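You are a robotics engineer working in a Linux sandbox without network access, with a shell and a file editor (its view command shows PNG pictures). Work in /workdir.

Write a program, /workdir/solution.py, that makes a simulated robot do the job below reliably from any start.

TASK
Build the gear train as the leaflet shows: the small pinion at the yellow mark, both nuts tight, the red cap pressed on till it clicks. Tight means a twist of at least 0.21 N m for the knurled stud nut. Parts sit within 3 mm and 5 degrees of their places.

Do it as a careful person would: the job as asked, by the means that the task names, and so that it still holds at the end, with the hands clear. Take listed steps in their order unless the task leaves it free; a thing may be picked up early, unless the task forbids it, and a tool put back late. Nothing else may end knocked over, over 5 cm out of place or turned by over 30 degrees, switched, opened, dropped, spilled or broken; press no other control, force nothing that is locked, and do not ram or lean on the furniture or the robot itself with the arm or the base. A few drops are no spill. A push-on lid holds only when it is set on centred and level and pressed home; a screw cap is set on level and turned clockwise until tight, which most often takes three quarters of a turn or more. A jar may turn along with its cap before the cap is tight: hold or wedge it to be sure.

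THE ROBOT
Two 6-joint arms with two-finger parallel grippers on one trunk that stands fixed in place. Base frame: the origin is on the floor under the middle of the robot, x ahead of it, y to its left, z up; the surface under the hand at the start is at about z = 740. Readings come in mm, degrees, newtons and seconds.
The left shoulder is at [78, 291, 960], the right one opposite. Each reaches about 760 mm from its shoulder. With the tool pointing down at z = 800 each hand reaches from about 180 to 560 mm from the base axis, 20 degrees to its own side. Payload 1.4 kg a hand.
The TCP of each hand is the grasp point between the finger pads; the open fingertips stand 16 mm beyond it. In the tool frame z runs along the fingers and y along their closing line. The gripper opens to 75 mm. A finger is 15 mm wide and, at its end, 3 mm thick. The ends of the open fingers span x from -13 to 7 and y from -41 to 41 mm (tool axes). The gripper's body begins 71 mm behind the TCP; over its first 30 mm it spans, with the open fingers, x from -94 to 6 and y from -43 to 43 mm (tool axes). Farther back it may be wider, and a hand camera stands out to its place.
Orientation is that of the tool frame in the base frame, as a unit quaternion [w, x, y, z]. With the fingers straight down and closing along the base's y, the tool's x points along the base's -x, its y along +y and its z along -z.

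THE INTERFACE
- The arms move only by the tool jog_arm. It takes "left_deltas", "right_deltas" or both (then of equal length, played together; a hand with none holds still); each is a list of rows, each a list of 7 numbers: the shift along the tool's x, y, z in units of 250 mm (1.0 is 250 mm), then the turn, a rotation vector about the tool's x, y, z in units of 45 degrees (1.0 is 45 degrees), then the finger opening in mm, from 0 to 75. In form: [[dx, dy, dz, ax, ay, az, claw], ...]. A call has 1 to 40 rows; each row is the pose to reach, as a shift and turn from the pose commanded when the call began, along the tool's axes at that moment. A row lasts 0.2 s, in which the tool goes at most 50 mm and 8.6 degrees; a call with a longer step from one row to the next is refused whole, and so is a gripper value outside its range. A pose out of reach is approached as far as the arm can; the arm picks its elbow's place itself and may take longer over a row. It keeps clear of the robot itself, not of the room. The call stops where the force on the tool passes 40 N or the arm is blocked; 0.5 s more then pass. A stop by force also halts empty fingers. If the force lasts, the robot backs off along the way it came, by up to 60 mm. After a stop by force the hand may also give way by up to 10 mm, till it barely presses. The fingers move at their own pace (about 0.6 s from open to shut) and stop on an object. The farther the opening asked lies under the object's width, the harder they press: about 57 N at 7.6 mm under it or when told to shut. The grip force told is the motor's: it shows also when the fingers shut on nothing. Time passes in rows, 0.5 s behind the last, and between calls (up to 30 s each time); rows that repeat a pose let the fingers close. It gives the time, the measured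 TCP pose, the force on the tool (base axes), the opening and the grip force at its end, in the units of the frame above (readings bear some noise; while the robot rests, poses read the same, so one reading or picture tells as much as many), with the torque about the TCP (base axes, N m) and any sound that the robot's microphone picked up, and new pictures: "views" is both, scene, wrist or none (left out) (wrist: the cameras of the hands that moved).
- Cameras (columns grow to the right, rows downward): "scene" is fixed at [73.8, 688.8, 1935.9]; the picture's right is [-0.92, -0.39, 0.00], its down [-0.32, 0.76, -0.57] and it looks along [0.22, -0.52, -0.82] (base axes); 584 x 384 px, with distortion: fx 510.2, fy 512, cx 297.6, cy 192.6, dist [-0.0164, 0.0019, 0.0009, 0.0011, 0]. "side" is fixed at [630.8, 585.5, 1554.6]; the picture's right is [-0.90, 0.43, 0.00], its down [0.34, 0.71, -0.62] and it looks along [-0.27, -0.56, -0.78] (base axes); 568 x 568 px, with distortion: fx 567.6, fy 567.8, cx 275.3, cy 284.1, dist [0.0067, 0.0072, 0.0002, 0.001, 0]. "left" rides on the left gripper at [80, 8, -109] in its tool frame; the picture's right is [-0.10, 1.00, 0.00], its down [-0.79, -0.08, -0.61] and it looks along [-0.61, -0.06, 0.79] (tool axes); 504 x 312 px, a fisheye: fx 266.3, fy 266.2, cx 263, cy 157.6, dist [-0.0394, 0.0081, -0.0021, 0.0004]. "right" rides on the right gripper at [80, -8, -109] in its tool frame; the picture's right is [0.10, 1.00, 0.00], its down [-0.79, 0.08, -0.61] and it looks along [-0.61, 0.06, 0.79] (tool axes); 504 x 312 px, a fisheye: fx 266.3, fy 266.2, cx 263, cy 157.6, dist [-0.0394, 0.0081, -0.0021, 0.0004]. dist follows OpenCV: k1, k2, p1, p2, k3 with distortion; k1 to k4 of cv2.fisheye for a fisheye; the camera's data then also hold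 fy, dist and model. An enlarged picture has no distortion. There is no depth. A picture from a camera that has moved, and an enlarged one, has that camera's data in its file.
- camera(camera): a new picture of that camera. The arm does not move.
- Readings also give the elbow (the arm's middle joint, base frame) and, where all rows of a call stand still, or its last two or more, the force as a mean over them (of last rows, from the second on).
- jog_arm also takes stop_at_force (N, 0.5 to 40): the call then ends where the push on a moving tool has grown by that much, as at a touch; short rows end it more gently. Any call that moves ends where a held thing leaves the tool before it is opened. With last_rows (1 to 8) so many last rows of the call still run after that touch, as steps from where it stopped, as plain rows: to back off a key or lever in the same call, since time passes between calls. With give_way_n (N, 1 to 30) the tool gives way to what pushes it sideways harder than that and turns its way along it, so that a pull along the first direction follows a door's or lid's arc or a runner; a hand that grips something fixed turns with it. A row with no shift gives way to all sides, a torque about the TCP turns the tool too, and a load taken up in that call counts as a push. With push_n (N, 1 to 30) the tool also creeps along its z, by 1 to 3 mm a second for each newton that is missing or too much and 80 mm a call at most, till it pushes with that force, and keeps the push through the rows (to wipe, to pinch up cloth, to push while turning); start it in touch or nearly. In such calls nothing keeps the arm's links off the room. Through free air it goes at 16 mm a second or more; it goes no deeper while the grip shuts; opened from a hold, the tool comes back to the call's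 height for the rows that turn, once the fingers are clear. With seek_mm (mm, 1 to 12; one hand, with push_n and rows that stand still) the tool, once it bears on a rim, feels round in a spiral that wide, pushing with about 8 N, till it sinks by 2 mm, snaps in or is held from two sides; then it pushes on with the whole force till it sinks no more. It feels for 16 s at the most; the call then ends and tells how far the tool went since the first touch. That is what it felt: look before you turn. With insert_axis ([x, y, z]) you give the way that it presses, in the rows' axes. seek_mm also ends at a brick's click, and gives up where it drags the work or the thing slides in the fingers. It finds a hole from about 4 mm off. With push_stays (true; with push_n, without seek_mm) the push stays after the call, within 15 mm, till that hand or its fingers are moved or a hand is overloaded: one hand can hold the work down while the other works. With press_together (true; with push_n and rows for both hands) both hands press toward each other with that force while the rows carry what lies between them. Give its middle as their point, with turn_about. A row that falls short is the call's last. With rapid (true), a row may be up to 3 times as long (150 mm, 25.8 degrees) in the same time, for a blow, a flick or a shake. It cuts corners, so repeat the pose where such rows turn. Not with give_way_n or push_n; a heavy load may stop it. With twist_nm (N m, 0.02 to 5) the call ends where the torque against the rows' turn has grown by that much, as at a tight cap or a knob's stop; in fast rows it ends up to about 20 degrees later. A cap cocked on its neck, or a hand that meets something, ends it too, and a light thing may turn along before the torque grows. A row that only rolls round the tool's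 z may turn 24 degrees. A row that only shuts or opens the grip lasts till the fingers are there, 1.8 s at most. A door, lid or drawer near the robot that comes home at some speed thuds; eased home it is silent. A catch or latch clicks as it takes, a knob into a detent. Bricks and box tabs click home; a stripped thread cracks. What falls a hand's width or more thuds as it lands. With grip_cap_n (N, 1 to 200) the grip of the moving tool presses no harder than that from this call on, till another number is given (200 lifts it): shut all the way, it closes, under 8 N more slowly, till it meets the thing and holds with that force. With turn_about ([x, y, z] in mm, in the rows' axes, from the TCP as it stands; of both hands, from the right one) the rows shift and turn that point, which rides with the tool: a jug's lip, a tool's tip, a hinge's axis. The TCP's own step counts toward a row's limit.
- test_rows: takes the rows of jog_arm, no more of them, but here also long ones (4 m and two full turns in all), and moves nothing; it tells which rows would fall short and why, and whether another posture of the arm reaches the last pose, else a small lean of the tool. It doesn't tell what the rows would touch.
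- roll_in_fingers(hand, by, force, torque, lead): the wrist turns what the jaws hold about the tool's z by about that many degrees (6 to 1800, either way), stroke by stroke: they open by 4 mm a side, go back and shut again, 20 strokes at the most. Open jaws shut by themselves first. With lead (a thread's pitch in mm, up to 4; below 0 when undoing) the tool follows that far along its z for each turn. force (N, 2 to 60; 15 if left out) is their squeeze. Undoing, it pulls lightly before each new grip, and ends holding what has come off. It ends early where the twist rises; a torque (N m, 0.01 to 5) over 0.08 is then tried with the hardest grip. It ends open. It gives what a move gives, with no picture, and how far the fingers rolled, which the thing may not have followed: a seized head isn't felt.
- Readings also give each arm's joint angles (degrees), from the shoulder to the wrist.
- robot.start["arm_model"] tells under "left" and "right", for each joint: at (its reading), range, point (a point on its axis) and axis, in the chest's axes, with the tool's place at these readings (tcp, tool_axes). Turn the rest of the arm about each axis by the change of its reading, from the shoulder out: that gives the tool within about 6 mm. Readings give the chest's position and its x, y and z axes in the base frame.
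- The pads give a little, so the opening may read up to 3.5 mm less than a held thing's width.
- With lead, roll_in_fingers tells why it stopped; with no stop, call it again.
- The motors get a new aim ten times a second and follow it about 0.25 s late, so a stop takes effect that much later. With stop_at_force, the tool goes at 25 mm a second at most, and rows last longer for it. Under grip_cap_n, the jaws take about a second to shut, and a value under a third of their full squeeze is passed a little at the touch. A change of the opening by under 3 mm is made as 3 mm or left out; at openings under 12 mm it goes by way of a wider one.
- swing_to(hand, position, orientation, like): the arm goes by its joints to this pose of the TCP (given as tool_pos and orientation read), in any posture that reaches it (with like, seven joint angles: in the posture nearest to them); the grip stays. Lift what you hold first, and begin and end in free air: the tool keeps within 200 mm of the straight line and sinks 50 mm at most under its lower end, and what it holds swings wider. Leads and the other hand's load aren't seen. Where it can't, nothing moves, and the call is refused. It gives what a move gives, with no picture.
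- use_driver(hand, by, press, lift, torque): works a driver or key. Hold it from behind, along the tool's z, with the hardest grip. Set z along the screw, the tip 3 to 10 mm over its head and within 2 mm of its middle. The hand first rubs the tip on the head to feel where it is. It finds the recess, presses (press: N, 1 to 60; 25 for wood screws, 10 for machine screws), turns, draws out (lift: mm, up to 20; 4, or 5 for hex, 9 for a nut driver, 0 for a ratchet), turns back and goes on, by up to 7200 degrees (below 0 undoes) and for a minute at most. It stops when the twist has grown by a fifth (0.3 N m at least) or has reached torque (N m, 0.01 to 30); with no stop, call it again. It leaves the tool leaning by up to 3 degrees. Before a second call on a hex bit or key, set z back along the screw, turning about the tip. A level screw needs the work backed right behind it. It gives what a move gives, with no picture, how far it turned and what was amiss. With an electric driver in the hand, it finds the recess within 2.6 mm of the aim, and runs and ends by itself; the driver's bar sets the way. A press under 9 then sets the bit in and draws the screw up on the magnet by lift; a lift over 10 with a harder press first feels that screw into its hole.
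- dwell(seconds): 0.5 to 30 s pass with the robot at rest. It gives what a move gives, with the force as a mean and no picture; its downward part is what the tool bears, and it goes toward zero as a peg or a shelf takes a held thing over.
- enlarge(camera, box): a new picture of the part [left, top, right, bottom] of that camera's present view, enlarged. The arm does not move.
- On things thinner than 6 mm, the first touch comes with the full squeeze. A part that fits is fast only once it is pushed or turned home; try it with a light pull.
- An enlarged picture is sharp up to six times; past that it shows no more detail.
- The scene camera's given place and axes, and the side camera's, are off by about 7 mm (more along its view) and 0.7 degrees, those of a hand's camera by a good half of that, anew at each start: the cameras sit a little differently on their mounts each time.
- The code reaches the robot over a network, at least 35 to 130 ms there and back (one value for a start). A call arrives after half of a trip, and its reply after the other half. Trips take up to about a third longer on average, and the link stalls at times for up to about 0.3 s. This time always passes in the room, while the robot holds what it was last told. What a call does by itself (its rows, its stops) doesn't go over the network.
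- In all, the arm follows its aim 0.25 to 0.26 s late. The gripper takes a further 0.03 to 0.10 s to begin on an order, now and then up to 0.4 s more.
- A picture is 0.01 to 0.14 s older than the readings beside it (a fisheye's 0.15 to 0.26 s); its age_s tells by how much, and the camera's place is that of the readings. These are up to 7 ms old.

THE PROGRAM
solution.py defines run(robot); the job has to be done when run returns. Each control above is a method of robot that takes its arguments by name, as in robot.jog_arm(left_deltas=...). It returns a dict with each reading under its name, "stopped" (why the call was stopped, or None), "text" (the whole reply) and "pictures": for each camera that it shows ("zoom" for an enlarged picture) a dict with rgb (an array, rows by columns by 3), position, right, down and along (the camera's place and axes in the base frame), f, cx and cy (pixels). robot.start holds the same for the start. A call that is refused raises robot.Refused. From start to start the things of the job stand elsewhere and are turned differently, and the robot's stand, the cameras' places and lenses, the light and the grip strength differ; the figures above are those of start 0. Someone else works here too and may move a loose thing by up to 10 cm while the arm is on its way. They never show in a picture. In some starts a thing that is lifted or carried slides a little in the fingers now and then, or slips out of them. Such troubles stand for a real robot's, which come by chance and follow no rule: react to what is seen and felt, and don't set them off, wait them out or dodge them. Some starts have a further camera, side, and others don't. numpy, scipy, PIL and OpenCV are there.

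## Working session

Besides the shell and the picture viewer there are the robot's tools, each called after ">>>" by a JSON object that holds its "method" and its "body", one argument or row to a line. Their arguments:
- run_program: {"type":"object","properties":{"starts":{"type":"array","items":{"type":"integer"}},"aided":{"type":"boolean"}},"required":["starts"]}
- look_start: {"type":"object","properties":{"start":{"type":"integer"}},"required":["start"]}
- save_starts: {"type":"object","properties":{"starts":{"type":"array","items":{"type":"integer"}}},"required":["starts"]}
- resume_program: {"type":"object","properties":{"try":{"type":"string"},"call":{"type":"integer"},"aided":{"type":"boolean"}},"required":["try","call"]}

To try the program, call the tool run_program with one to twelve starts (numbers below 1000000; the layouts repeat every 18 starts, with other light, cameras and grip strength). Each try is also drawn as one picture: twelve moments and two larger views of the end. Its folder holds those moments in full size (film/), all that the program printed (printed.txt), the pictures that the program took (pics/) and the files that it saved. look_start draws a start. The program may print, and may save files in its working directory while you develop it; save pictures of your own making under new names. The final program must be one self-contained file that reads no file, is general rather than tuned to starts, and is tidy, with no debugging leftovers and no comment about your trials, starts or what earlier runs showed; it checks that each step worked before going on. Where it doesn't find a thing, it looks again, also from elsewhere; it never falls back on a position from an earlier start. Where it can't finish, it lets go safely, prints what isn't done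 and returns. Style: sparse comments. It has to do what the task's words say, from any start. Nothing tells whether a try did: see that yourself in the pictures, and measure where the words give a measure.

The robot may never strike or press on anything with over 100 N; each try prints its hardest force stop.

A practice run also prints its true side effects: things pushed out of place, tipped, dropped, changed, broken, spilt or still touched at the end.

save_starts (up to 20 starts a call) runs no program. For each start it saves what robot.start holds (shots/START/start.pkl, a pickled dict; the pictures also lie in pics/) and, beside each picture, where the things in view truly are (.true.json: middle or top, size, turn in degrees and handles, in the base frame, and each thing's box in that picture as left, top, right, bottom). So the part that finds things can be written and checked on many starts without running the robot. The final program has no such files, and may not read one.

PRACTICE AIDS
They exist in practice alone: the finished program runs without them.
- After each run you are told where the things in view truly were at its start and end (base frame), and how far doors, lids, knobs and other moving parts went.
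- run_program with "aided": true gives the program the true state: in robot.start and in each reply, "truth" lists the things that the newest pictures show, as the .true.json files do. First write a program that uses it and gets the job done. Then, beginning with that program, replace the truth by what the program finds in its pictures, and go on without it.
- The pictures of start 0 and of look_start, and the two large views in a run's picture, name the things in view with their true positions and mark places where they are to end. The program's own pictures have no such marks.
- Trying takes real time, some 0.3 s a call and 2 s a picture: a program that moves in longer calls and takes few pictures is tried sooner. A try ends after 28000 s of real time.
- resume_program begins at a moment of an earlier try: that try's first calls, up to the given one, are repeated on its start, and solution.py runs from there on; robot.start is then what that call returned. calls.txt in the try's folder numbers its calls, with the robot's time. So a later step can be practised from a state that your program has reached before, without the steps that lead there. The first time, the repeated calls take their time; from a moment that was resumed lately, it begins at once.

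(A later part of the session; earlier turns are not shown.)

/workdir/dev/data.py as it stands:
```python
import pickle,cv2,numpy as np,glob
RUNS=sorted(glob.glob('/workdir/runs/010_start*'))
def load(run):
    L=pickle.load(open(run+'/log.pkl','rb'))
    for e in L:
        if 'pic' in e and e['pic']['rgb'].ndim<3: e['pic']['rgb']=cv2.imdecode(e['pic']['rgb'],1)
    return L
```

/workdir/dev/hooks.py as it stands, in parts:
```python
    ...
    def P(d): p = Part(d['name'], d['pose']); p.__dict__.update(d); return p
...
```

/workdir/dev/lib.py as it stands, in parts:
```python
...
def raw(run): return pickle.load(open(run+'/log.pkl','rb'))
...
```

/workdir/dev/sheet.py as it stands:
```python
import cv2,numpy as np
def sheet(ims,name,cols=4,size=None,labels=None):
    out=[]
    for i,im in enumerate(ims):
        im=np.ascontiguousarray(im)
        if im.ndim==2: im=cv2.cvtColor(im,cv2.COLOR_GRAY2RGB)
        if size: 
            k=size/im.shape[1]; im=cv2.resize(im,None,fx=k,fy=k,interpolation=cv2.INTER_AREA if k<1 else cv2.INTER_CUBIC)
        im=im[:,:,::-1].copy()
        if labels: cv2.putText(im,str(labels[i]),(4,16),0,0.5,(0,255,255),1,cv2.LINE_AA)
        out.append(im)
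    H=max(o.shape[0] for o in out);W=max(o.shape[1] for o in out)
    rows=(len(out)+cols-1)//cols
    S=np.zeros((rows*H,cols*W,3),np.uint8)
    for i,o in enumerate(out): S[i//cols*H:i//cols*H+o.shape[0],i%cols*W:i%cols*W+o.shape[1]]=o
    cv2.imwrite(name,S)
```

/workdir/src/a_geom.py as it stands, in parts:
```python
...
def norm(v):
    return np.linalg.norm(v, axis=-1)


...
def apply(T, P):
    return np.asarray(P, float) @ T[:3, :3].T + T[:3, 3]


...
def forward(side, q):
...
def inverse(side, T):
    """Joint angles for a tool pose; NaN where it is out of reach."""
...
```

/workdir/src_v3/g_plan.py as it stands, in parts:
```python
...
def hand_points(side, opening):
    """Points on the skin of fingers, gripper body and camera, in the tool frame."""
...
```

```bash
cd /workdir && cat src/f_arm.py src/g_plan.py
```

```text
# ---------------------------------------------------------------- one arm

class Setback(Exception):
    """A step went wrong in a way that calls for a fresh look."""


# Fine moves end with each joint turning this way, so that friction and backlash always act alike.
APPROACH = np.array([1, 1, 1, -1, 1, 1])
FRICTION = np.array([0.23, 0.65, 0.25, 0.2, 0.35, 0.3]) * DEG
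RUN_UP = np.array([1.2, 2.2, 1.8, 1.8, 1.2, 1.8]) * DEG
STIFFNESS = np.array([80, 80, 80, 10, 10, 10])
CRUISE = TABLE + 150


def camera_axes(picture):
    U, _, V = np.linalg.svd(np.c_[picture["right"], picture["down"], picture["along"]])
    return U @ V


class Arm:
    def __init__(self, robot, name, stand):
        self.robot, self.name, self.side, self.stand = robot, name, 1 if name == "left" else -1, stand
        self.calibration, self.clicked = Calibration(self.side), False
        self.note(robot.start)
        self.command, self.exact, self.claw = self.reading, False, 75.0
        self.lag, self.load, self.holding = APPROACH * FRICTION, 0.0, 0.0
        self.lens = robot.start["pictures"][name]
        self.mount = inv(self.reading) @ frame(self.lens["position"], camera_axes(self.lens))

    def note(self, reply):
        attitude = Rotation.from_quat(np.roll(reply[self.name + "_orientation"], -1)).as_matrix()
        self.reading = frame(reply[self.name + "_tool_pos"], attitude)
        self.q = inverse(self.side, self.reading)
        self.opening = reply[self.name + "_grip_width"]
        self.force, self.torque = np.array(reply[self.name + "_ft_force"]), reply[self.name + "_torque"][2]  # DEV
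        self.clicked |= bool(re.search(r"heard:.*(snap|click)", reply["text"]))
        self.reply = reply

    @property
    def pose(self):
        return self.calibration.true_pose(self.q)

    @property
    def fingers(self):
        return Fingers(self.opening), self.pose

    @property
    def empty(self):
        """Whether the fingers have shut well past the width of what they took."""
        return self.opening < self.holding - 6

    def rows(self, poses, claws):
        steps = [twist(inv(self.command) @ T) for T in poses]
        return [[*map(float, s[3:] / 250), *map(float, s[:3] / (45 * DEG)), float(c)] for s, c in zip(steps, claws)]

    def follow(self, path, claws=None, **options):
        """Plays joint angles row by row."""
        poses = [forward(self.side, q) for q in path]
        claws = [self.claw] * len(poses) if claws is None else claws
        for k in range(0, len(poses), 40):
            rows = self.rows(poses[k:k + 40], claws[k:k + 40])
            try:
                self.note(self.robot.jog_arm(**{self.name + "_deltas": rows}, **options))
            except self.robot.Refused as refusal:
                raise Setback(str(refusal))
            self.command, self.claw = poses[k:k + 40][-1], claws[k:k + 40][-1]
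            log_move(self, options)  # DEV
            if self.reply["stopped"] or "short by" in self.reply["text"]:
                left = twist(inv(self.command) @ self.reading)
                self.command, self.exact = self.reading, False
                if self.reply["stopped"] or norm(left[3:]) > 12 or norm(left[:3]) > 7 * DEG:
                    raise Setback(self.reply["stopped"] or "a pose was out of reach")

    def pace(self, path, speed=1.0):
        """Rows along a joint path that begin and end softly."""
        poses = [forward(self.side, q) for q in path]
        steps = np.array([twist(inv(a) @ b) for a, b in zip(poses, poses[1:])])
        cost = np.r_[0, np.cumsum(np.maximum(norm(steps[:, 3:]) / 28, norm(steps[:, :3]) / (5 * DEG)) + 1e-6)]
        t = np.linspace(0, 1, int(np.ceil(cost[-1] / speed + 0.8 * np.sqrt(cost[-1]))) + 1)[1:]
        return list(np.array([np.interp(t * t * (3 - 2 * t) * cost[-1], cost, j) for j in np.array(path).T]).T)

    def ramp(self, start, goal, speed):
        """Rows from one set of joint angles to another, along a straight line where the arm can."""
        A, B = forward(self.side, start), forward(self.side, goal)
        fine = np.linspace(0, 1, 25)
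        path = start + fine[:, None] * (goal - start)
        lined = np.array([inverse(self.side, frame(blend(A, B, s)[:3, 3], forward(self.side, q)[:3, :3]))
                          for s, q in zip(fine, path)])
        straight = all(joint_margin(q) > -3 * DEG for q in lined) and np.abs(np.diff(lined, axis=0)).max() < 20 * DEG
        return self.pace(lined if straight else path, speed)

    def route(self, waypoints, speed=1.0):
        path = [inverse(self.side, self.command)]
        for q in waypoints:
            path += self.ramp(path[-1], q, speed)
        return path[1:]

    def reaches(self, T, margin=0.0):
        return joint_margin(self.calibration.joints(T)) > margin

    def aim(self, T, push=(0, 0, 0)):
        """The joint angles to command so that the hand bears its load at the true pose T and exerts a force there."""
        if not self.reaches(T, -2 * DEG):
            raise Setback("a pose is out of reach")
        q = self.calibration.joints(T)
        levers = [(forward(self.side, q + e) - forward(self.side, q))[:3, 3] for e in np.eye(6) * 1e-3]
        return q + self.lag + np.array(levers) @ (push + UP * self.load) / STIFFNESS

    def go(self, *poses, speed=1.0):
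        self.follow(self.route([self.aim(T) for T in poses], speed))

    def overhead(self, T):
        """The way up from T to cruising height, drawn in toward the shoulder where the reach runs out."""
        if T[2, 3] > CRUISE - 5:
            return []
        line = [raised(T, h) for h in np.arange(CRUISE - T[2, 3], 0, -10)]
        inward = unit((shoulder(self.side) - T[:3, 3]) * [1, 1, 0])
        drawn_in = [] if self.reaches(line[0], 2 * DEG) else [moved(line[0], inward * d) for d in range(10, 80, 10)]
        return [V for poses in (line, drawn_in) for V in [V for V in poses if self.reaches(V, 2 * DEG)][:1]]

    def track(self, stops):
        """Close-set true poses on the way through some poses."""
        joints = [self.calibration.joints(T) for T in stops]
        if np.isnan(joints).any():
            raise Setback("a pose is out of reach")
        path = [q for a, b in zip(joints, joints[1:]) for q in self.ramp(a, b, 0.35)]
        return stops[:1] + [self.calibration.true_pose(q) for q in path]

    def detour(self, A, B, points):
        """The pose, if any is needed, by way of which the points get from A to B past the leaflet's stand."""
        def room(poses):
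            return min(clearance(apply(T, points), self.stand) for T in poses)

        best, enough = (room(self.track([A, B])), []), min(room([A, B]) - 2, 20)
        for back, share in product(range(40, 241, 40), (0.5, 0.2, 0.8)):
            via = moved(blend(A, B, share), [-back, 0, 0])
            if best[0] < enough and via[0, 3] > 250 and self.reaches(via, 2 * DEG):
                best = max(best, (room(self.track([A, via, B])), [via]), key=lambda option: option[0])
        return best[1]

    def way_to(self, T):
        here = self.pose
        if norm((T - here)[:2, 3]) < 20:
            return []
        up, down = self.overhead(here), self.overhead(raised(T, 20))
        return up + self.detour([here, *up][-1], [T, *down][-1], hand_points(self.side, 75)) + down[::-1]

    def settle(self, T):
        """Comes to rest at T from a little above, and learns how far the joints trail their command there."""
        goal = self.aim(T)
        path = self.route([self.aim(V) for V in self.way_to(T)] + [goal - APPROACH * RUN_UP])
        self.follow(path + [goal - APPROACH * RUN_UP * s for s in (1, 0.8, 0.6, 0.42, 0.27, 0.15, 0.06, 0, 0)])
        self.learn(T, 0.5)

    def learn(self, T, gain):
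        off = self.calibration.joints(T) - self.q
        if self.exact:
            self.lag = np.clip(self.lag + gain * off / max(1, np.abs(off).max() / DEG), -3 * DEG, 3 * DEG)
        self.resync()

    def miss(self, T):
        off = twist(inv(T) @ self.pose)
        return norm(off[3:]) + 25 * norm(off[:3])

    def step(self, poses, pushes=None, claws=None, **options):
        """Goes through true poses, one in each row."""
        pushes = np.zeros((len(poses), 3)) if pushes is None else pushes
        self.follow([self.aim(T, push) for T, push in zip(poses, pushes)], claws, **options)

    def grip(self, claw, force=None):
        options = {"grip_cap_n": force} if force else {}
        self.follow([inverse(self.side, self.command)] * 3, [claw] * 3, **options)

    def resync(self):
        """After a stop the commanded pose is only roughly known; this pins it down again, in free air."""
        if not self.exact:
            x, y, z, w = Rotation.from_matrix(self.command[:3, :3]).as_quat()
            posture = list(self.reply[self.name + "_joint angles"])
            try:
                self.note(self.robot.swing_to(hand=self.name, position=self.command[:3, 3].tolist(),
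                                              orientation=[w, x, y, z], like=posture))
                self.exact = not self.reply["stopped"]
                log_move(self, "resync")  # DEV
            except self.robot.Refused:
                pass

    def pixel(self, a, b):
        """Where the ray (a, b, 1) of the camera shows in its fisheye picture."""
        r = np.hypot(a, b) + 1e-9
        angle = np.arctan(r)
        scale = angle * np.polyval([*self.lens["dist"][::-1], 1], angle ** 2) / r
        return self.lens["f"] * a * scale + self.lens["cx"], self.lens["fy"] * b * scale + self.lens["cy"]

    def sees(self, point):
        """Whether a picture can be centred on the point from here."""
        x, y, z = apply(inv(self.pose @ self.mount), point)
        (u, v), (height, width) = self.pixel(x / max(z, 1), y / max(z, 1)), self.lens["rgb"].shape[:2]
        return 30 < u < width - 30 and 0 < v < height

    def picture(self, a, b, half):
        """A square picture round the ray (a, b, 1) of the camera."""
        height, width = self.lens["rgb"].shape[:2]
        (u0, v0), (u1, v1) = self.pixel(a - half, b), self.pixel(a + half, b)
        v, u0 = np.clip((v0 + v1) / 2, 8, height - 8), np.clip(u0, 0, width - 60)
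        box = [u0, v - 8, np.clip(u1, u0 + 60, width), v + 8]
        try:
            reply = self.robot.enlarge(camera=self.name, box=[int(round(c)) for c in box])
        except self.robot.Refused as refusal:
            raise Setback(str(refusal))
        log_picture(self, reply)  # DEV
        return reply["pictures"]["zoom"]

    def view(self, point, radius):
        camera = self.pose @ self.mount
        x, y, z = apply(inv(camera), point)
        z = max(z, 40)
        return View(self.picture(x / z, y / z, np.clip(radius / z, 0.17, 1.0)), camera)


# ---------------------------------------------------------------- planning

class Kind:
    """How a kind of part is held: its width there, how far above its foot the fingers end, and its weight."""

    def __init__(self, name, width, clear, weight):
        self.name, self.shape, self.width, self.clear, self.weight = name, SHAPES[name], width, clear, weight

    def span(self, T):
        """How wide the part is between the fingers of a tool at the pose T in its frame."""
        if self.name == "tie bar":
            return self.width + 30 * abs(T[0, 1])
        return self.shape.height if abs(T[2, 1]) > 0.7 else self.width


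KINDS = {k.name: k for k in (
    Kind("bush", 16, 20, 0.5), Kind("pinion", 35, 2.5, 0.5), Kind("short spacer", 25, 2.5, 0.3),
    Kind("long spacer", 25, 8, 0.5), Kind("double gear", 35, 16, 3.9), Kind("brass gear", 30, 14.5, 3.8),
    Kind("tie bar", 28, 3, 2.7), Kind("nut", 28, 6, 0.6), Kind("cap", 19, 4, 0.1))}
PAD_TIP = np.array([1.5, 0, 16])
Plan = namedtuple("Plan", "cost arm pick gap place", defaults=[np.inf, None, None, None, None])


def cheapest(plans):
    return min(plans, key=lambda plan: plan.cost, default=Plan())


def grasps(kind, X, tilt, askew):
    """Tool poses that take a part that stands at X, in groups of like ones, each with an extra cost."""
    def grasp(yaw, along):
        R = tool_axes(yaw * DEG, tilt)
        return X @ frame([along, 0, kind.clear + 5.6 * abs(np.sin(tilt))] - R @ PAD_TIP, R)

    if kind.name == "tie bar":
        return [(abs(along) / 8, [grasp(yaw + a, along) for a in askew]) for yaw in (0, 180) for along in (0, -26, 26)]
    return [(0, [grasp(yaw, 0) for yaw in np.arange(11.25, 361, 22.5 if kind.shape.pitch else 11.25)])]


def fallen_grasps(kind, X, tilt):
    """Likewise for a part that is upside down or on its side; then it may also be taken by its ends."""
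    def grasp(yaw, height):
        R = tool_axes(yaw, tilt)
        spot = apply(X, UP * height)
        return frame([*spot[:2], max(spot[2], foot_of(kind.shape, X) + 8.7)] - R @ (PAD_TIP - UP * 4), R)

    waist = (kind.clear + kind.shape.height) / 2
    if lean(X) > 165 * DEG:
        return [(0, [grasp(yaw, waist) for yaw in np.arange(0, 360, 15) * DEG])]
    across = [(0, [grasp(heading(X[:, 2]) + yaw, waist)]) for yaw in (0, np.pi)]
    by_ends = [(2, [grasp(heading(X[:, 2]) + yaw, kind.shape.height / 2) for yaw in (-np.pi / 2, np.pi / 2)])]
    return across + by_ends * int(abs(X[2, 2]) < 0.25 and 0 <= tilt < 35 * DEG)


def backed(T, distance):
    """T drawn back upward, within the plane of the finger pads."""
    return moved(T, unit(UP - T[2, 1] * T[:3, 1]) * distance)


def hand_points(side, opening):
    """Points on the skin of fingers, gripper body and camera, in the tool frame."""
    points = []
    for z, x, thick in ((16, -5, 3), (4, -15, 5), (-11, -25, 8), (-25, -35, 13), (-45, -55, 22), (-62, -75, 26)):
        points += [(a, s * (opening / 2 + t), z)
                   for a in np.linspace(7, x, 2 if z > 0 else 4) for t in (0, thick) for s in (-1, 1)]
    points += [(x, y, z) for x in np.linspace(-94, 8, 6) for y in np.linspace(-50, 50, 7) for z in (-71, -105)]
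    points += [(80 + x, 8 * side + y, -109 + z) for x in (-16, 0, 18) for y in (-15, 0, 15) for z in (-18, 14)]
    points += [(x, y, -112) for x in (20, 35, 50) for y in (-12, 12)]
    return np.array(points, float)


def block(T, half, radius, top):
    """An obstacle standing on the table: a rounded rectangle up to the height top."""
    return [*T[:2, 3], heading(T[:, 0]), *half, radius, top]


def blocks_of(kind, T):
    shape, z = kind.shape, T[2, 3]
    top = apply(T, shape.skin)[:, 2].max()
    if isinstance(shape, Bar):
        return [block(T @ frame(UP * 5), (58, 4), 10, top)]
    if lean(T) > 10 * DEG:
        return [block(T @ frame(UP * shape.height / 2), (0, 0), np.hypot(shape.radius + 2, shape.height / 2), top)]
    margin = 4.8 if shape.pitch else 0.2
    wide = shape.outer[shape.outer[:, 0] >= shape.radius - 0.1, 1].max()
    return [block(T, (0, 0), shape.radius + margin, z + wide), block(T, (0, 0), kind.width / 2, top)]


def stand_blocks(T, half_width):
    """The leaflet's slanting stand, as steps; T is the middle of its lower edge."""
    return [block(T @ frame([100 + d / 2, 0, 0]), (100 - d / 2, half_width), 8, TABLE + 2 * d + 25)
            for d in range(0, 135, 12)]


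PLATFORM = block(frame(), (165, 480), 0, 865)


def gaps(P, blocks):
    """How far each point lies beside, and how far above, each block."""
    x, y, yaw, hx, hy, radius, top = np.array(blocks, float).T
    dx, dy, c, s = P[:, :1] - x, P[:, 1:2] - y, np.cos(yaw), np.sin(yaw)
    aside = np.hypot(np.maximum(np.abs(c * dx + s * dy) - hx, 0), np.maximum(np.abs(c * dy - s * dx) - hy, 0)) - radius
    return aside, P[:, 2:] - top


def clearance(P, blocks):
    return np.maximum(*gaps(P, blocks)).min()


def headroom(P, blocks, near):
    """How far the points are above the table and all blocks near them."""
    aside, above = gaps(P, blocks)
    return min(above[aside < near].min(initial=np.inf), P[:, 2].min() - TABLE)


def pose_cost(arm, T, skin, blocks, need=2.5, rise=55.0):
    """How awkward it is to come straight down to T by rise; infinite where it can't be done."""
    q = arm.calibration.joints(T)
    if joint_margin(q) < 5 * DEG:
        return np.inf
    margin = min(joint_margin(q), joint_margin(arm.calibration.joints(backed(T, rise))) + 2 * DEG)
    P = apply(T, skin)
    room = min(clearance(P, blocks), P[skin[:, 2] < -20, 2].min() - TABLE - 5)
    if margin < 5 * DEG or room < need:
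        return np.inf
    near_body = T[0, 3] < 300 and min(clearance(apply(backed(forward(arm.side, q), h), skin), [PLATFORM])
                                      for h in (0, 40)) < 9
    return (q[0] ** 4 + (q[5] / 1.2) ** 2 + (q[4] / 0.6) ** 2 + max(0, 5.8 - q[2] / (10 * DEG)) ** 2 + 4 * near_body
            + 3 * max(0, 1 - margin / (14 * DEG)) ** 2 + 4 * max(0, 1 - room / 15) ** 2)


def out_of_sight(camera, p):
    """Whether the robot's platform hides the point."""
    return clearance(np.linspace(p, camera[:3, 3], 20), [PLATFORM]) < 5


def bearing(arm, p):
    return heading(p[:3] - shoulder(arm.side))
```

```bash
cd /workdir && cat dev/x10.py && grep -n "SETBACK\|DROP\|STAGE\|PLAN\|gripped\|at grasp\|tumbled" runs/035_start3/trace.txt | tail -40 && tail -30 runs/035_start3/trace.txt | cut -c1-220
```

```text
DROPPED = set()
_carry = Job.carry
def carry(self, arm, part, held, goal):
    if len(self.fitted) in DROPPED or not self.over_plate(goal[:3, 3], 0): return _carry(self, arm, part, held, goal)
    DROPPED.add(len(self.fitted)); follow = arm.follow
    def cut(path, claws=None, **o):
        P = np.array([forward(arm.side, q)[:3, 3] for q in path]); way = np.cumsum(np.r_[0, norm(np.diff(P, axis=0))])
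        n = max(4, int(np.searchsorted(way, way[-1] * RNG.uniform(0.55, 0.98))))
        follow(path[:n + 1], [0] * (n - 1) + [min(75, arm.opening + 20)] * 2)
    arm.follow = cut
    try: _carry(self, arm, part, held, goal)
    except Setback: pass
    finally: del arm.follow
    part.pose = frame([*(arm.pose @ held)[:2, 3], TABLE]); self.in_hand = None; self.recover()
    say('DROPPED', part.name, apply(inv(self.plate), part.place)); checkpoint(self, part=part)
    STORY.append('| %s@%.0f,%.0f c%d' % (part.name, *apply(inv(self.plate), part.place)[:2], LAST['calls']))
Job.carry = lambda self, *a: (carry(self, *a), None if self.in_hand else (_ for _ in ()).throw(Setback('dropped')))[0]
STORY = []
_find = Job.find_again
def find_again(self, part, yaw):
    n0 = LAST['pics']; search = self.search
    def counted(*a):
        if LAST['pics'] - n0 > 45: raise GiveUp('search too long')
        return search(*a)
    self.search = counted
    try: ok = _find(self, part, yaw)
    finally: del self.search
    if ok:
        G = lambda t: np.array(t['centre']) - C + np.r_[self.plate[:2, 3], 0]
        t = min([t for t in LAST['truth'] or [] if NAME.get(t['name']) == part.name] or [dict(centre=[0, 0, 0], tilt=-1)], key=lambda t: norm(G(t) - part.middle))
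        STORY.append('n%d l%d/%d e%.0f' % (LAST['pics'] - n0, lean(part.pose) / DEG, t['tilt'], norm(G(t) - part.middle))); say('FOUND', STORY[-1])
    return ok
Job.find_again = find_again
def run(robot):
    global RNG, C
    RNG = np.random.default_rng(int(robot.start['left_tool_pos'][0] * 10 + robot.start['left_ft_force'][0] * 1000 + 5000))
    C = np.r_[[t['centre'] for t in robot.start['truth'] if 'quad' in t['name']][0][:2], 0]
    b = Job(robot); log_start(robot); import builtins; pr = builtins.print
    globals()['print'] = lambda s: None if 'dropped' in s else STORY.append('<' + s.split(': ', 1)[-1][:32] + '>')
    try: b.assemble(); STORY.append('BUILT')
    except GiveUp as e: STORY.append('GAVE UP ' + str(e))
    finally: globals()['print'] = pr; pr(' '.join(STORY))
46:  235 c93 p39 PLAN bush 13.66 right 38 [ 47.86  20.61 132.87  29.16  -1.57  35.91] [ 37.27  32.78 106.27  43.67  -1.57   3.53]
48:  256 c98 p40 at grasp [ 0.79 -0.99  0.11] [ 0.5 -0.3  1. ]
49:  258 c99 p40 gripped 14.90 43.20 [ 1.51 -1.03  0.45]
50:  261 c101 p40 DROPPED bush [-10.68  -0.94 -22.  ]
52:  261 c101 p40 SETBACK dropped
60:  295 c115 p47 PLAN bush 2.95 right 38 [ 41.34  18.71 126.98  28.12   3.06  29.11] [ 37.66  24.23 118.75  29.69  -0.78   3.91]
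62:  307 c118 p48 at grasp [ 0.49  0.36 -1.07] [ 0.8 -0.4  0.7]
63:  308 c119 p48 gripped 14.90 43.80 [ 0.54  0.16 -0.97]
76:  329 c133 p54 STAGE bush 13.44 right 38 [ 422.16 -124.32  782.51] 97.18 19.18
77:  339 c135 p55 tumbled bush 1.08 [0.67 0.84 1.5 ] 97.26
78:  342 c136 p55 at grasp [-0.08  0.72 -0.17] [-0.4 -1.   0.2]
79:  344 c137 p55 gripped 14.60 38.60 [0.45 1.18 0.48]
83:  376 c148 p58 PLAN bush 1.08 right 38 [ 25.19  36.29 105.2   26.03  -0.95   2.  ] [ 29.88  15.19 132.25  20.28  -2.34  -3.68]
85:  386 c151 p59 at grasp [ 0.29  0.26 -0.2 ] [-0.2 -0.4  0.6]
86:  388 c152 p59 gripped 14.90 37.20 [1.02 0.03 0.52]
87:  391 c154 p59 DROPPED bush [ 31.54 -45.61 -22.  ]
89:  391 c154 p59 SETBACK dropped
110:  481 c189 p80 SETBACK a pose was out of reach
132:  571 c225 p102 SETBACK a pose was out of reach
174:  738 c294 p147 STAGE bush 5.38 right 38 [ 413.97 -358.99  781.9 ] 97.20 12.20
175:  747 c296 p148 tumbled bush 1.14 [ 0.82 -1.78  0.24] 97.11
176:  753 c298 p148 at grasp [1.19 1.69 0.73] [-0.6 -0.5  1.9]
177:  755 c299 p148 gripped 14.90 42.50 [1.15 0.54 0.88]
181:  783 c310 p151 PLAN bush 1.04 right 38 [ -9.38  29.64 116.82  21.07  -0.96   1.17] [ 29.88  15.19 132.25  20.28  -2.34  -3.68]
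183:  795 c314 p152 at grasp [-0.23  0.07  0.25] [-1.2 -0.4  0.2]
184:  797 c315 p152 gripped 14.90 36.80 [-0.02  0.27  0.94]
197:  818 c329 p158 PLAN pinion 3.25 left 57 [-39.    34.02 114.31  20.77   0.21  -8.35] [-52.63  41.16  93.56  34.12   2.77   0.87]
199:  834 c334 p159 at grasp [-0.16  0.12 -0.28] [ 0.3 -1.2  0.9]
200:  836 c335 p159 gripped 34.30 41.70 [0.74 0.39 1.07]
201:  839 c337 p159 DROPPED pinion [  6.34  75.26 -22.  ]
203:  839 c337 p159 SETBACK dropped
234:  968 c388 p191 PLAN pinion 5.10 left 57 [-27.45  32.58 137.71 -18.79  25.97 -65.53] [-52.63  41.16  93.56  34.12   2.77   0.87]
235:  982 c391 p192 tumbled pinion 1.03 [ 2.64 -0.75 -0.64] 43.65
236:  987 c393 p192 at grasp [  4.37   6.12 -12.85] [-5.4 12.7 16.8]
238:  988 c394 p192 SETBACK stopped in row 1 (left hand): the force on the tool passed its limit at 40 N (the readings are from after the stop); the commanded pose is now the measured one
257: 1030 c412 p201 PLAN pinion 5.26 left 57 [-26.91  33.5  138.59 -25.96  29.85 -45.49] [-52.63  41.16  93.56  34.12   2.77   0.87]
259: 1038 c414 p202 tumbled pinion 1.06 [-1.44 -0.86 -0.6 ] 43.53
262: 1043 c416 p202 at grasp [  0.83   4.66 -16.48] [-5.3 15.9 21.7]
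264: 1046 c417 p202 gripped 0.00 41.90 [ 2.6   0.53 -3.51]
265: 1046 c417 p202 SETBACK the pinion was missed
 1175 c474 p241   examine pinion 0.50 [ 324.11 -162.6   815.49] 48.69
 1175 c475 p242   examine pinion 0.54 [ 320.05 -113.83  813.42] 90.13
 1187 c476 p242   reply right None ['stops so far: 1, the hardest at 40 N']
 1187 c477 p243   examine pinion 0.58 [221.46 -55.32 757.02] 89.99
 1187 c478 p244   examine pinion 0.68 [374.69 -37.62 768.04] 0.00
 1187 c479 p245   examine pinion 0.39 [ 362.1  -200.78  768.09] 0.04
 1187 c480 p246   examine pinion 0.51 [250.19 -83.02 771.77] 35.29
 1199 c481 p246   reply right None ['stops so far: 1, the hardest at 40 N']
 1199 c482 p247   examine pinion 0.54 [367.12 -18.17 760.08] 56.52
 1206 c483 p247   reply right None ['stops so far: 1, the hardest at 40 N']
 1206 c484 p248   examine pinion 0.58 [214.78 -56.02 757.  ] 90.00
 1211 c485 p248   reply right None ['stops so far: 1, the hardest at 40 N']
 1211 c487 p250   examine pinion 0.60 [228.67  55.31 756.83] 90.00
 1211 c488 p251   examine pinion 0.53 [230.28 170.33 757.03] 89.96
 1211 c489 p252   examine pinion 0.40 [178.02  43.84 747.79] 28.26
 1220 c490 p252   reply right None ['stops so far: 1, the hardest at 40 N']
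 1220 c491 p253   examine pinion 0.52 [ 222.26 -175.65  750.1 ] 64.01
 1220 c492 p254   examine pinion 0.63 [225.89 -46.66 757.1 ] 90.03
 1220 c493 p255   examine pinion 0.30 [ 240.12 -109.53  757.61] 61.52
 1220 c494 p256   examine pinion 0.29 [254.64 -74.75 763.11] 54.35
 1232 c495 p256   reply right None ['stops so far: 1, the hardest at 40 N']
 1232 c496 p257   examine pinion 0.60 [225.22 -38.3  756.91] 90.00
 1239 c497 p257   reply right None ['stops so far: 1, the hardest at 40 N']
 1239 c498 p258   examine pinion 0.53 [224.94 -27.52 756.81] 90.03
 1246 c499 p258   reply right None ['stops so far: 1, the hardest at 40 N']
 1246 c500 p259   examine pinion 0.68 [225.43  54.7  756.96] 89.95
 1253 c501 p259   reply right None ['stops so far: 1, the hardest at 40 N']
 1253 c502 p260   examine pinion 0.43 [228.36  65.64 756.97] 90.01
 1260 c503 p260   reply right None ['stops so far: 1, the hardest at 40 N']
 1265 c504 p260   reply left None ['stops so far: 1, the hardest at 40 N']
```

```bash
cd /workdir && cat dev/show.py dev/hooks.py && tail -12 runs/035_start3/calls.txt | cut -c1-200; ls runs/035_start3
```

```text
from lib import *
run=sys.argv[1];L=raw(run if '/' in run else '/workdir/runs/'+run);Z={e['n']:e for e in L if e['kind']=='zoom'}
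ims=[];ns=[int(a) for a in sys.argv[2:] if a.isdigit()]
for n in ns:
    e=Z[n];v=view_of(e);items=[(Plate() if f[0]=='plate' else SHAPES[f[0]],f[1]) for f in e['fits']]
    ims.append(draw(v,[] if 'raw' in sys.argv else [(s,T,[(Fingers(e['opening']),e['tool'])]+[i for i in items if i[0] is not s]) for s,T in items],1.25 if len(ns)<7 else .9))
sheet(ims,'/workdir/pics/a.png',3 if len(ns)<7 else 4,labels=ns)
import pickle
np.set_printoptions(precision=2, suppress=True, linewidth=200)
LOG, TXT = [], []
def say(*a):
    t = LAST.get('time', 0)
    TXT.append('%5.0f c%d p%d ' % (t, LAST.get('calls', 0), LAST.get('pics', 0)) + ' '.join('%.2f' % x if isinstance(x, (float, np.floating)) else str(x) for x in a))
    open('trace.txt', 'a').write(TXT[-1] + '\n')
LAST = {}
def log_move(arm, options):
    r = arm.reply; LAST['time'] = r['time']; LAST['calls'] = LAST.get('calls', 0) + 1
    extra = [l for l in r['text'].split('\n') if l.strip() and not l.startswith(('time', 'left_', 'right_', 'chest', 'left joints', 'right joints', 'truth'))]
    LOG.append(dict(kind='move', arm=arm.name, time=r['time'], q=arm.q, command=arm.command, claw=arm.claw, opening=arm.opening, force=arm.force, torque=r[arm.name + '_torque'], grasp=r[arm.name + '_grasp_force'], extra=extra, options=options, stopped=r['stopped']))
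    if r['stopped'] or extra: say('  reply', arm.name, r['stopped'], [e[:250] for e in extra])
def log_picture(arm, reply):
    p = dict(reply['pictures']['zoom']); p['rgb'] = cv2.imencode('.png', p['rgb'])[1]; LAST['pics'] = LAST.get('pics', 0) + 1; LAST['calls'] = LAST.get('calls', 0) + 1
    LAST['truth'] = reply.get('truth')
    LOG.append(dict(kind='zoom', n=LAST['pics'], arm=arm.name, time=LAST.get('time'), pic=p, q=arm.q, tool=arm.pose, mount=arm.mount, opening=arm.opening, truth=reply.get('truth'), fits=[]))
def log_fit(name, T, hiders=(), back=1, **more):
    Z = [e for e in LOG if e['kind'] == 'zoom']
    for e in Z[-back:]: e['fits'].append((name, T, more))
def log_save(): pickle.dump(LOG, open('log.pkl', 'wb'))
NAME = {'bronze gear bush': 'bush', 'small pinion': 'pinion', 'short spacer': 'short spacer', 'long spacer': 'long spacer', 'double gear': 'double gear', 'brass gear': 'brass gear', 'orange tie bar': 'tie bar', 'knurled stud nut': 'nut', 'red dust cap': 'cap'}
def log_survey(bench, found):
    LOG.append(dict(kind='survey', found=[(p.name, p.pose, p.score) for p in found], kept=[(p.name, p.pose, p.score) for p in bench.loose], plate=bench.plate))
    say('survey', len(bench.loose), ' '.join('%s %.0f,%.0f %.2f;' % (p.name, *p.place[:2], p.score) for p in bench.loose))
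def checkpoint(job, **more):
    P = lambda p: dict(name=p.name, pose=p.pose, lost=p.lost, rise=p.rise, fastened=p.fastened)
    st = dict(leaflet=job.leaflet, plate=job.plate, stand=job.stand, loose=[P(p) for p in job.loose], fitted=[P(p) for p in job.fitted], last=dict(LAST, truth=None),
              arms=[dict({k: v for k, v in a.__dict__.items() if k not in ('robot', 'calibration', 'reply')}, x=a.calibration.x, sightings=a.calibration.sightings) for a in job.arms])
    for a in st['arms']: a['lens'] = dict(a['lens'], rgb=a['lens']['rgb'].shape)
    st['more'] = {k: ('part', job.loose.index(v)) if isinstance(v, Part) else ('arm', job.arms.index(v)) if isinstance(v, Arm) else v for k, v in more.items()}
    pickle.dump(st, open('state_%d.pkl' % LAST['calls'], 'wb')); say('checkpoint', LAST['calls'])
def restore(robot, blob):
    import base64
    st = pickle.loads(base64.b64decode(blob)); job = Job.__new__(Job); job.plate_lost = False; job.attempts = []; job.leaflet = st.get('leaflet', frame([900, 0, TABLE])); job.stand = st.get('stand', stand_blocks(frame([900, 0, 0]), 215)); LAST.update(st['last'])
    def P(d): p = Part(d['name'], d['pose']); p.__dict__.update(d); return p
    job.plate, job.loose, job.fitted, job.arms = st['plate'], [P(d) for d in st['loose']], [P(d) for d in st['fitted']], []
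    for d in st['arms']:
        a = Arm.__new__(Arm); a.clicked = False; a.holding = 0; a.__dict__.update(d); a.robot = robot; a.stand = job.stand; a.calibration = Calibration(a.side); a.calibration.x, a.calibration.sightings = d['x'], d['sightings']
        a.lens['rgb'] = np.zeros(a.lens['rgb']); a.reply = robot.start; job.arms.append(a)
    return job, {k: (job.loose if v[0] == 'part' else job.arms)[v[1]] if isinstance(v, tuple) else v for k, v in st['more'].items()}
def log_start(robot): LOG.append(dict(kind='start', truth=robot.start.get('truth')))
def quick(robot):
    b = Job(robot); truth = robot.start['truth']
    LOG.append(dict(kind='start', truth=truth))
    b.find_cameras(); b.find_plate(); b.calibrate_arms(); b.find_leaflet()
    C = [t['centre'] for t in truth if 'quad' in t['name']][0]; G = frame([*b.plate[:2, 3], 0], b.plate[:3, :3]) @ inv(frame([*C[:2], 0]))
    b.loose = [Part(NAME[t['name']], G @ frame([*t['centre'][:2], TABLE], rot(2, t['yaw'] * DEG))) for t in truth if t['name'] in NAME]
    b.G = G
    return b

def scene_of(b):
    P = lambda p: (p.name, p.pose, p.lost)
    return dict(plate=b.plate, leaflet=b.leaflet, loose=[P(p) for p in b.loose], fitted=[P(p) for p in b.fitted])
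494 1224.8 s enlarge
495 1231.8 s jog_arm
496 1231.9 s enlarge
497 1238.9 s jog_arm
498 1239.0 s enlarge
499 1246.5 s jog_arm
500 1246.7 s enlarge
501 1253.2 s jog_arm
502 1253.4 s enlarge
503 1259.5 s jog_arm
504 1265.1 s jog_arm
505 1265.3 s enlarge
calls.txt
film
film.png
log.pkl
pics
printed.txt
solution.py
state_101.pkl
state_128.pkl
state_154.pkl
state_324.pkl
state_337.pkl
state_59.pkl
state_88.pkl
trace.txt
```

```bash
cd /workdir && sed -n 228,280p runs/035_start3/trace.txt | cut -c1-240; cd dev && python show.py 035_start3 191 192 200 201 202 203
```

```text
  950 c383 p187   examine pinion 0.86 [328.27  26.47 754.64] 46.69
  950 c384 p188   examine pinion 0.55 [ 292.22 -110.99  808.08] 90.11
  950 c385 p189   examine pinion 0.32 [395.7  -81.88 756.92] 89.98
  950 c386 p190   examine pinion 0.65 [339.81 -58.75 797.36] 0.55
  968 c388 p191   examine pinion 1.02 [327.1   29.18 755.14] 43.63
  968 c388 p191 FOUND n28 l43/44 e2
  968 c388 p191 PLAN pinion 5.10 left 57 [-27.45  32.58 137.71 -18.79  25.97 -65.53] [-52.63  41.16  93.56  34.12   2.77   0.87]
  982 c391 p192 tumbled pinion 1.03 [ 2.64 -0.75 -0.64] 43.65
  987 c393 p192 at grasp [  4.37   6.12 -12.85] [-5.4 12.7 16.8]
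  988 c394 p192   reply left stopped in row 1 (left hand): the force on the tool passed its limit at 40 N (the readings are from after the stop); the commanded pose is now the measured one ['stops so far: 1, the hardest at 40 N', 'stopped i
  988 c394 p192 SETBACK stopped in row 1 (left hand): the force on the tool passed its limit at 40 N (the readings are from after the stop); the commanded pose is now the measured one
  990 c395 p192   reply left None ['stops so far: 1, the hardest at 40 N']
  992 c396 p192   reply left None ['stops so far: 1, the hardest at 40 N']
  996 c397 p192   reply left None ['stops so far: 1, the hardest at 40 N']
 1002 c398 p192   reply right None ['stops so far: 1, the hardest at 40 N']
 1002 c400 p194 plate 0.87 962 [-0.55  0.22 -0.18] [ 0.05 -0.03  0.06]
 1002 c400 p194 SEATED pinion 0.08 0.27 [-0.18  0.17 26.07] [-0.14  0.22] 4.62 [-0.12  0.04  0.  ]
 1007 c401 p194   reply right None ['stops so far: 1, the hardest at 40 N']
 1008 c402 p194   reply left None ['stops so far: 1, the hardest at 40 N']
 1014 c403 p194   reply left None ['stops so far: 1, the hardest at 40 N']
 1014 c405 p196 plate 0.78 945 [0.08 0.2  0.45] [-0.11 -0.31 -0.13]
 1014 c405 p196 SEATED pinion 0.09 0.35 [-0.47  0.1  -5.5 ] [-0.27  0.01] 0.68 [-0.15  0.48 -0.3 ]
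 1018 c406 p196   reply left None ['stops so far: 1, the hardest at 40 N']
 1018 c408 p198   examine pinion 0.25 [ 258.56 -127.68  766.92] 97.79
 1018 c409 p199   examine pinion 0.29 [262.59 -50.19 787.58] 82.21
 1018 c410 p200   examine pinion 1.07 [330.75  28.95 755.71] 43.86
 1030 c411 p200   reply left None ['stops so far: 1, the hardest at 40 N']
 1030 c412 p201   examine pinion 1.09 [330.79  29.42 755.08] 43.81
 1030 c412 p201 FOUND n5 l43/44 e2
 1030 c412 p201 PLAN pinion 5.26 left 57 [-26.91  33.5  138.59 -25.96  29.85 -45.49] [-52.63  41.16  93.56  34.12   2.77   0.87]
 1038 c413 p201   reply left None ['stops so far: 1, the hardest at 40 N']
 1038 c414 p202 tumbled pinion 1.06 [-1.44 -0.86 -0.6 ] 43.53
 1041 c415 p202   reply left None ['stops so far: 1, the hardest at 40 N']
 1043 c416 p202   reply left None ['stops so far: 1, the hardest at 40 N']
 1043 c416 p202 at grasp [  0.83   4.66 -16.48] [-5.3 15.9 21.7]
 1046 c417 p202   reply left None ['stops so far: 1, the hardest at 40 N']
 1046 c417 p202 gripped 0.00 41.90 [ 2.6   0.53 -3.51]
 1046 c417 p202 SETBACK the pinion was missed
 1052 c418 p202   reply left None ['stops so far: 1, the hardest at 40 N']
 1054 c419 p202   reply left None ['stops so far: 1, the hardest at 40 N']
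 1058 c420 p202   reply left None ['stops so far: 1, the hardest at 40 N']
 1064 c421 p202   reply right None ['stops so far: 1, the hardest at 40 N']
 1064 c423 p204 plate 0.87 997 [-0.87  0.24 -0.16] [-0.03 -0.01  0.07]
 1064 c423 p204 SEATED pinion 0.09 0.43 [ 0.3  -0.07 -5.56] [ 0.14 -0.08] 16.55 [-0.22  0.5  -0.3 ]
 1069 c424 p204   reply right None ['stops so far: 1, the hardest at 40 N']
 1075 c425 p204   reply left None ['stops so far: 1, the hardest at 40 N']
 1075 c427 p206 plate 0.77 989 [-0.24  0.03  0.16] [-0.07 -0.15 -0.17]
 1075 c427 p206 SEATED pinion 0.09 0.36 [-0.46  0.14 -5.8 ] [-0.16  0.01] -1.11 [-0.14  0.49 -0.29]
 1080 c428 p206   reply left None ['stops so far: 1, the hardest at 40 N']
 1080 c430 p208   examine pinion 0.26 [ 259.2 -129.2  768.9] 97.66
 1080 c431 p209   examine pinion 0.28 [262.8  -51.59 778.95] 90.03
 1089 c432 p209   reply left None ['stops so far: 1, the hardest at 40 N']
 1089 c433 p210   examine pinion 0.52 [227.62  62.1  756.9 ] 90.02
```

View /workdir/pics/a.png

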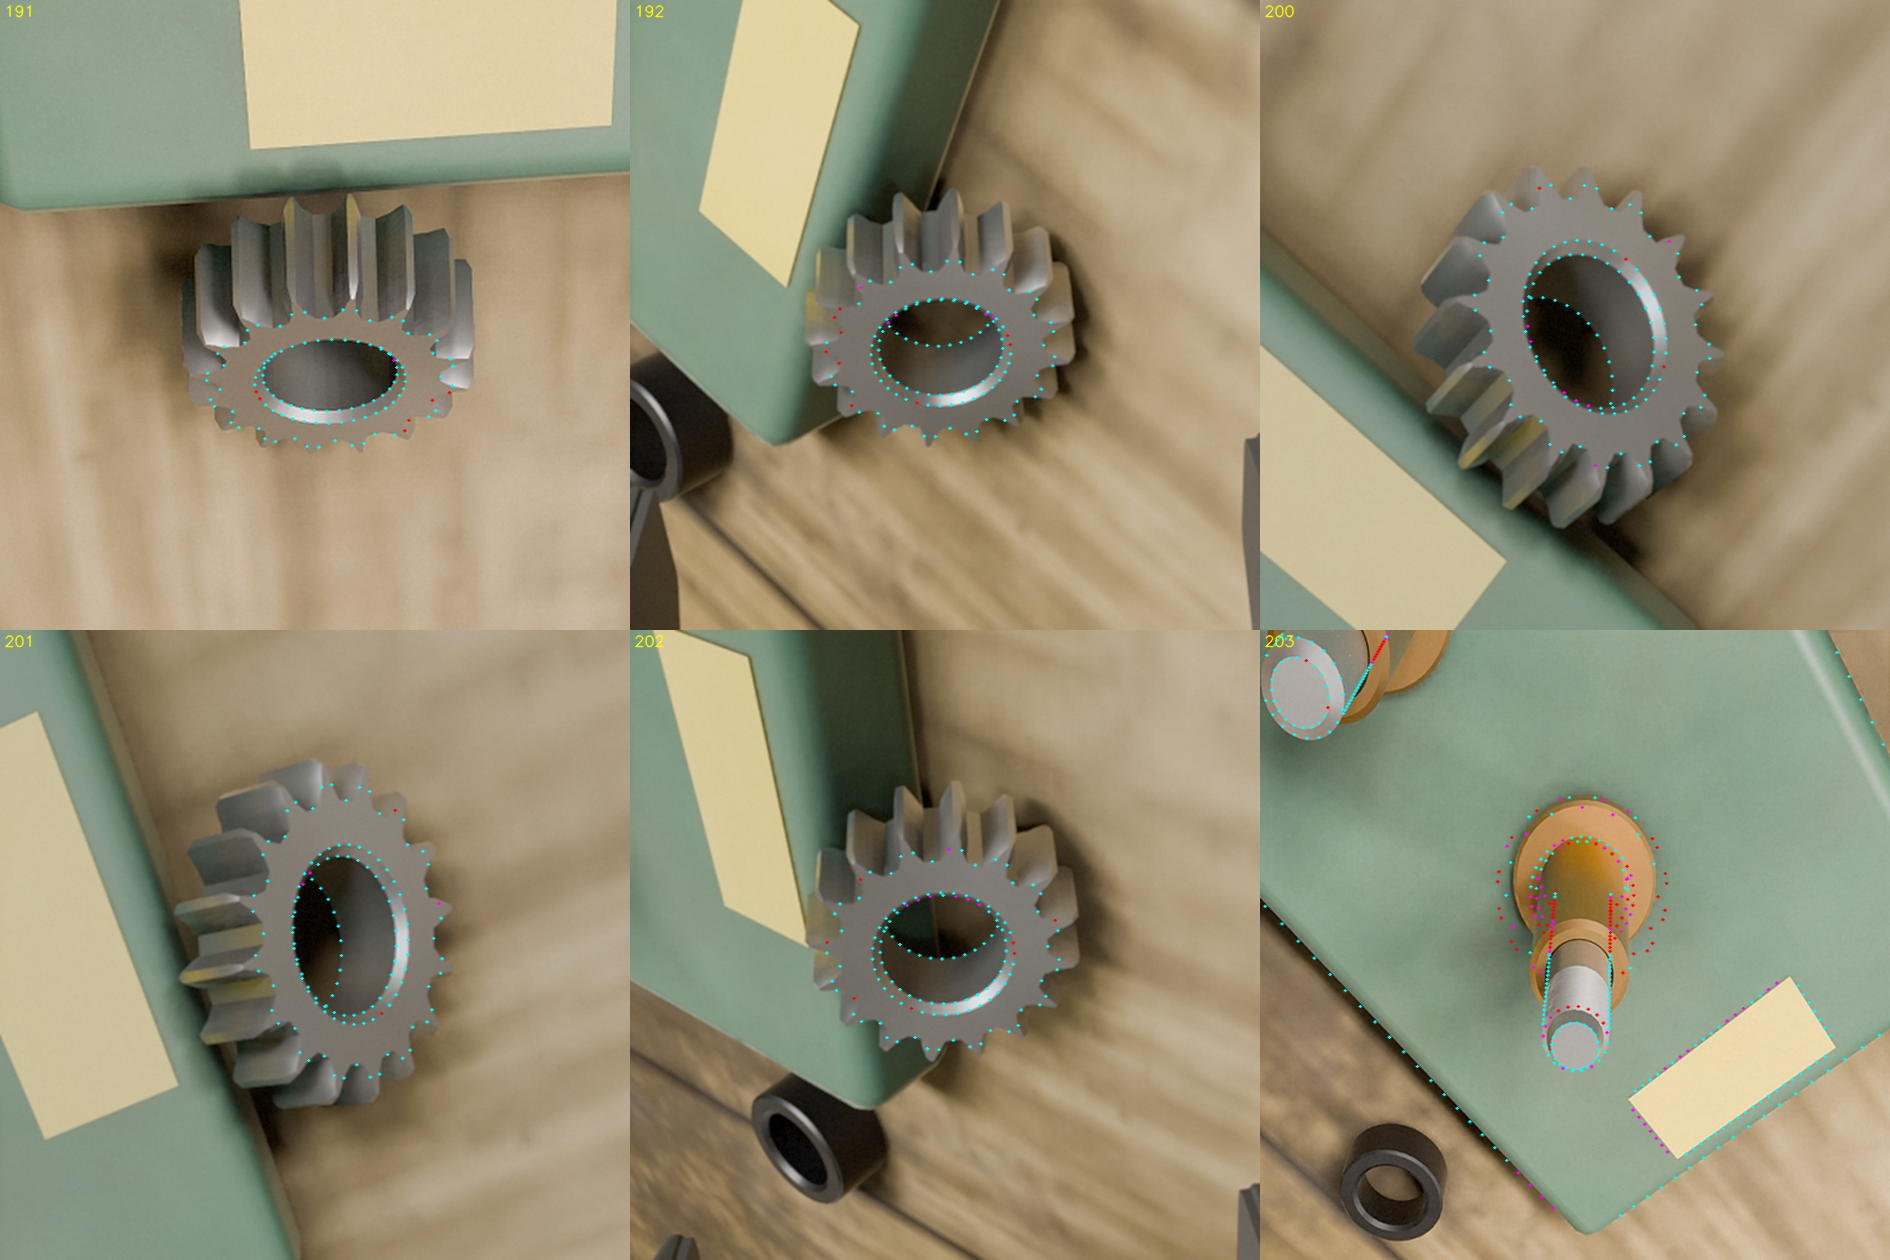

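```bash
cd /workdir/dev && cat lib.py | head -40; cat > t60.py <<'E'
from lib import *
L=raw('/workdir/runs/035_start3')
for e in L:
    if e['kind']=='move' and e['arm']=='left' and (985<e['time']<989 or 1042<e['time']<1047):
        T=forward(1,inverse(1,e['command']));P=apply(T,hand_points(1,57));print(e['time'],'cmd lowest',P[:,2].min().round(1),'closing axis z',T[2,1].round(2),'act',apply(forward(1,e['q']),hand_points(1,57))[:,2].min().round(1))
E
python t60.py; cd ..; grep -h "at grasp" runs/03[0-5]_*/trace.txt runs/028_*/trace.txt | sed 's/.*at grasp \[//; s/\].*//' | python -c "
import sys,numpy as np
A=np.array([list(map(float,l.split())) for l in sys.stdin]);n=np.linalg.norm(A,axis=1);print(len(n),np.percentile(n,[50,90,99]),np.sort(n)[-15:].round(1))"
```

```text
import sys;sys.path.insert(0,'/workdir/dev')
import glob,time,pickle
for _f in sorted(glob.glob('/workdir/src/*.py')): exec(compile(open(_f).read(),_f,'exec'))
from data import load,RUNS
from sheet import sheet
np.set_printoptions(precision=2,suppress=True,linewidth=170)
def camT(pic):
    M=np.c_[pic['right'],pic['down'],pic['along']];U,_,V=np.linalg.svd(M);return frame(pic['position'],U@V)
def nominal_mount(side):
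    M=np.c_[[-0.1*side,1,0],[-0.79,-0.08*side,-0.61],[-0.61,-0.06*side,0.79]];U,_,V=np.linalg.svd(M);return frame([80,8*side,-109],U@V)
def draw(view,items,k=1.,gamma=.7,reach=None,im=None):
    if im is None: im=cv2.resize((255*(view.rgb/255.)**gamma).astype(np.uint8),None,fx=k,fy=k,interpolation=cv2.INTER_CUBIC)
    for shape,T,hiders in items:
        E=seen_edges(view,shape,T,hiders)
        if not len(E): continue
        u,n=in_picture(view,E,T);m,_,good=find_edges(view,E,T,reach or .5);r=np.abs(((u-m)*n).sum(1));sc=view.pixels_per_mm(apply(T,E[:,:3]))
        for p,g,e,s in zip((u+.5)*k-.5,good,r,sc):
            cv2.circle(im,tuple(int(v*16) for v in p),16,(255,0,0) if not g else (0,255,255) if e<max(.9,.25*s) else (255,0,255),-1,cv2.LINE_AA,4)
    return im
NAME={'bronze gear bush':'bush','small pinion':'pinion','short spacer':'short spacer','long spacer':'long spacer','double gear':'double gear','brass gear':'brass gear','orange tie bar':'tie bar','knurled stud nut':'nut','red dust cap':'cap'}
def runs(n): return sorted(glob.glob('/workdir/runs/%03d_start*'%n))
def raw(run): return pickle.load(open(run+'/log.pkl','rb'))
def view_of(e):
    p=dict(e['pic'])
    if p['rgb'].ndim<3: p['rgb']=cv2.imdecode(p['rgb'],1)
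    return View(p,e['tool']@e['mount'])
def say(*a): pass
def log_fit(*a,**k): pass
class FakeArm:
    def __init__(s,e,views): s.pose=e['tool'];s.opening=e['opening'];s.views=list(views);s.fingers=(Fingers(s.opening),s.pose)
    def view(s,*a): return view_of(s.views.pop(0))
def scene_of(b): pass
987.3 cmd lowest 725.7 closing axis z -0.59 act 735.8
988.3 cmd lowest 725.7 closing axis z -0.59 act 733.3
1043.2 cmd lowest 723.4 closing axis z -0.68 act 735.0
1045.7 cmd lowest 723.4 closing axis z -0.68 act 728.0
329 [1.23397731 2.76888995 4.83706449] [ 3.6  3.9  3.9  4.   4.3  4.3  4.5  4.6  4.6  4.7  4.8  4.9  6.2 14.9
 17.1]
```

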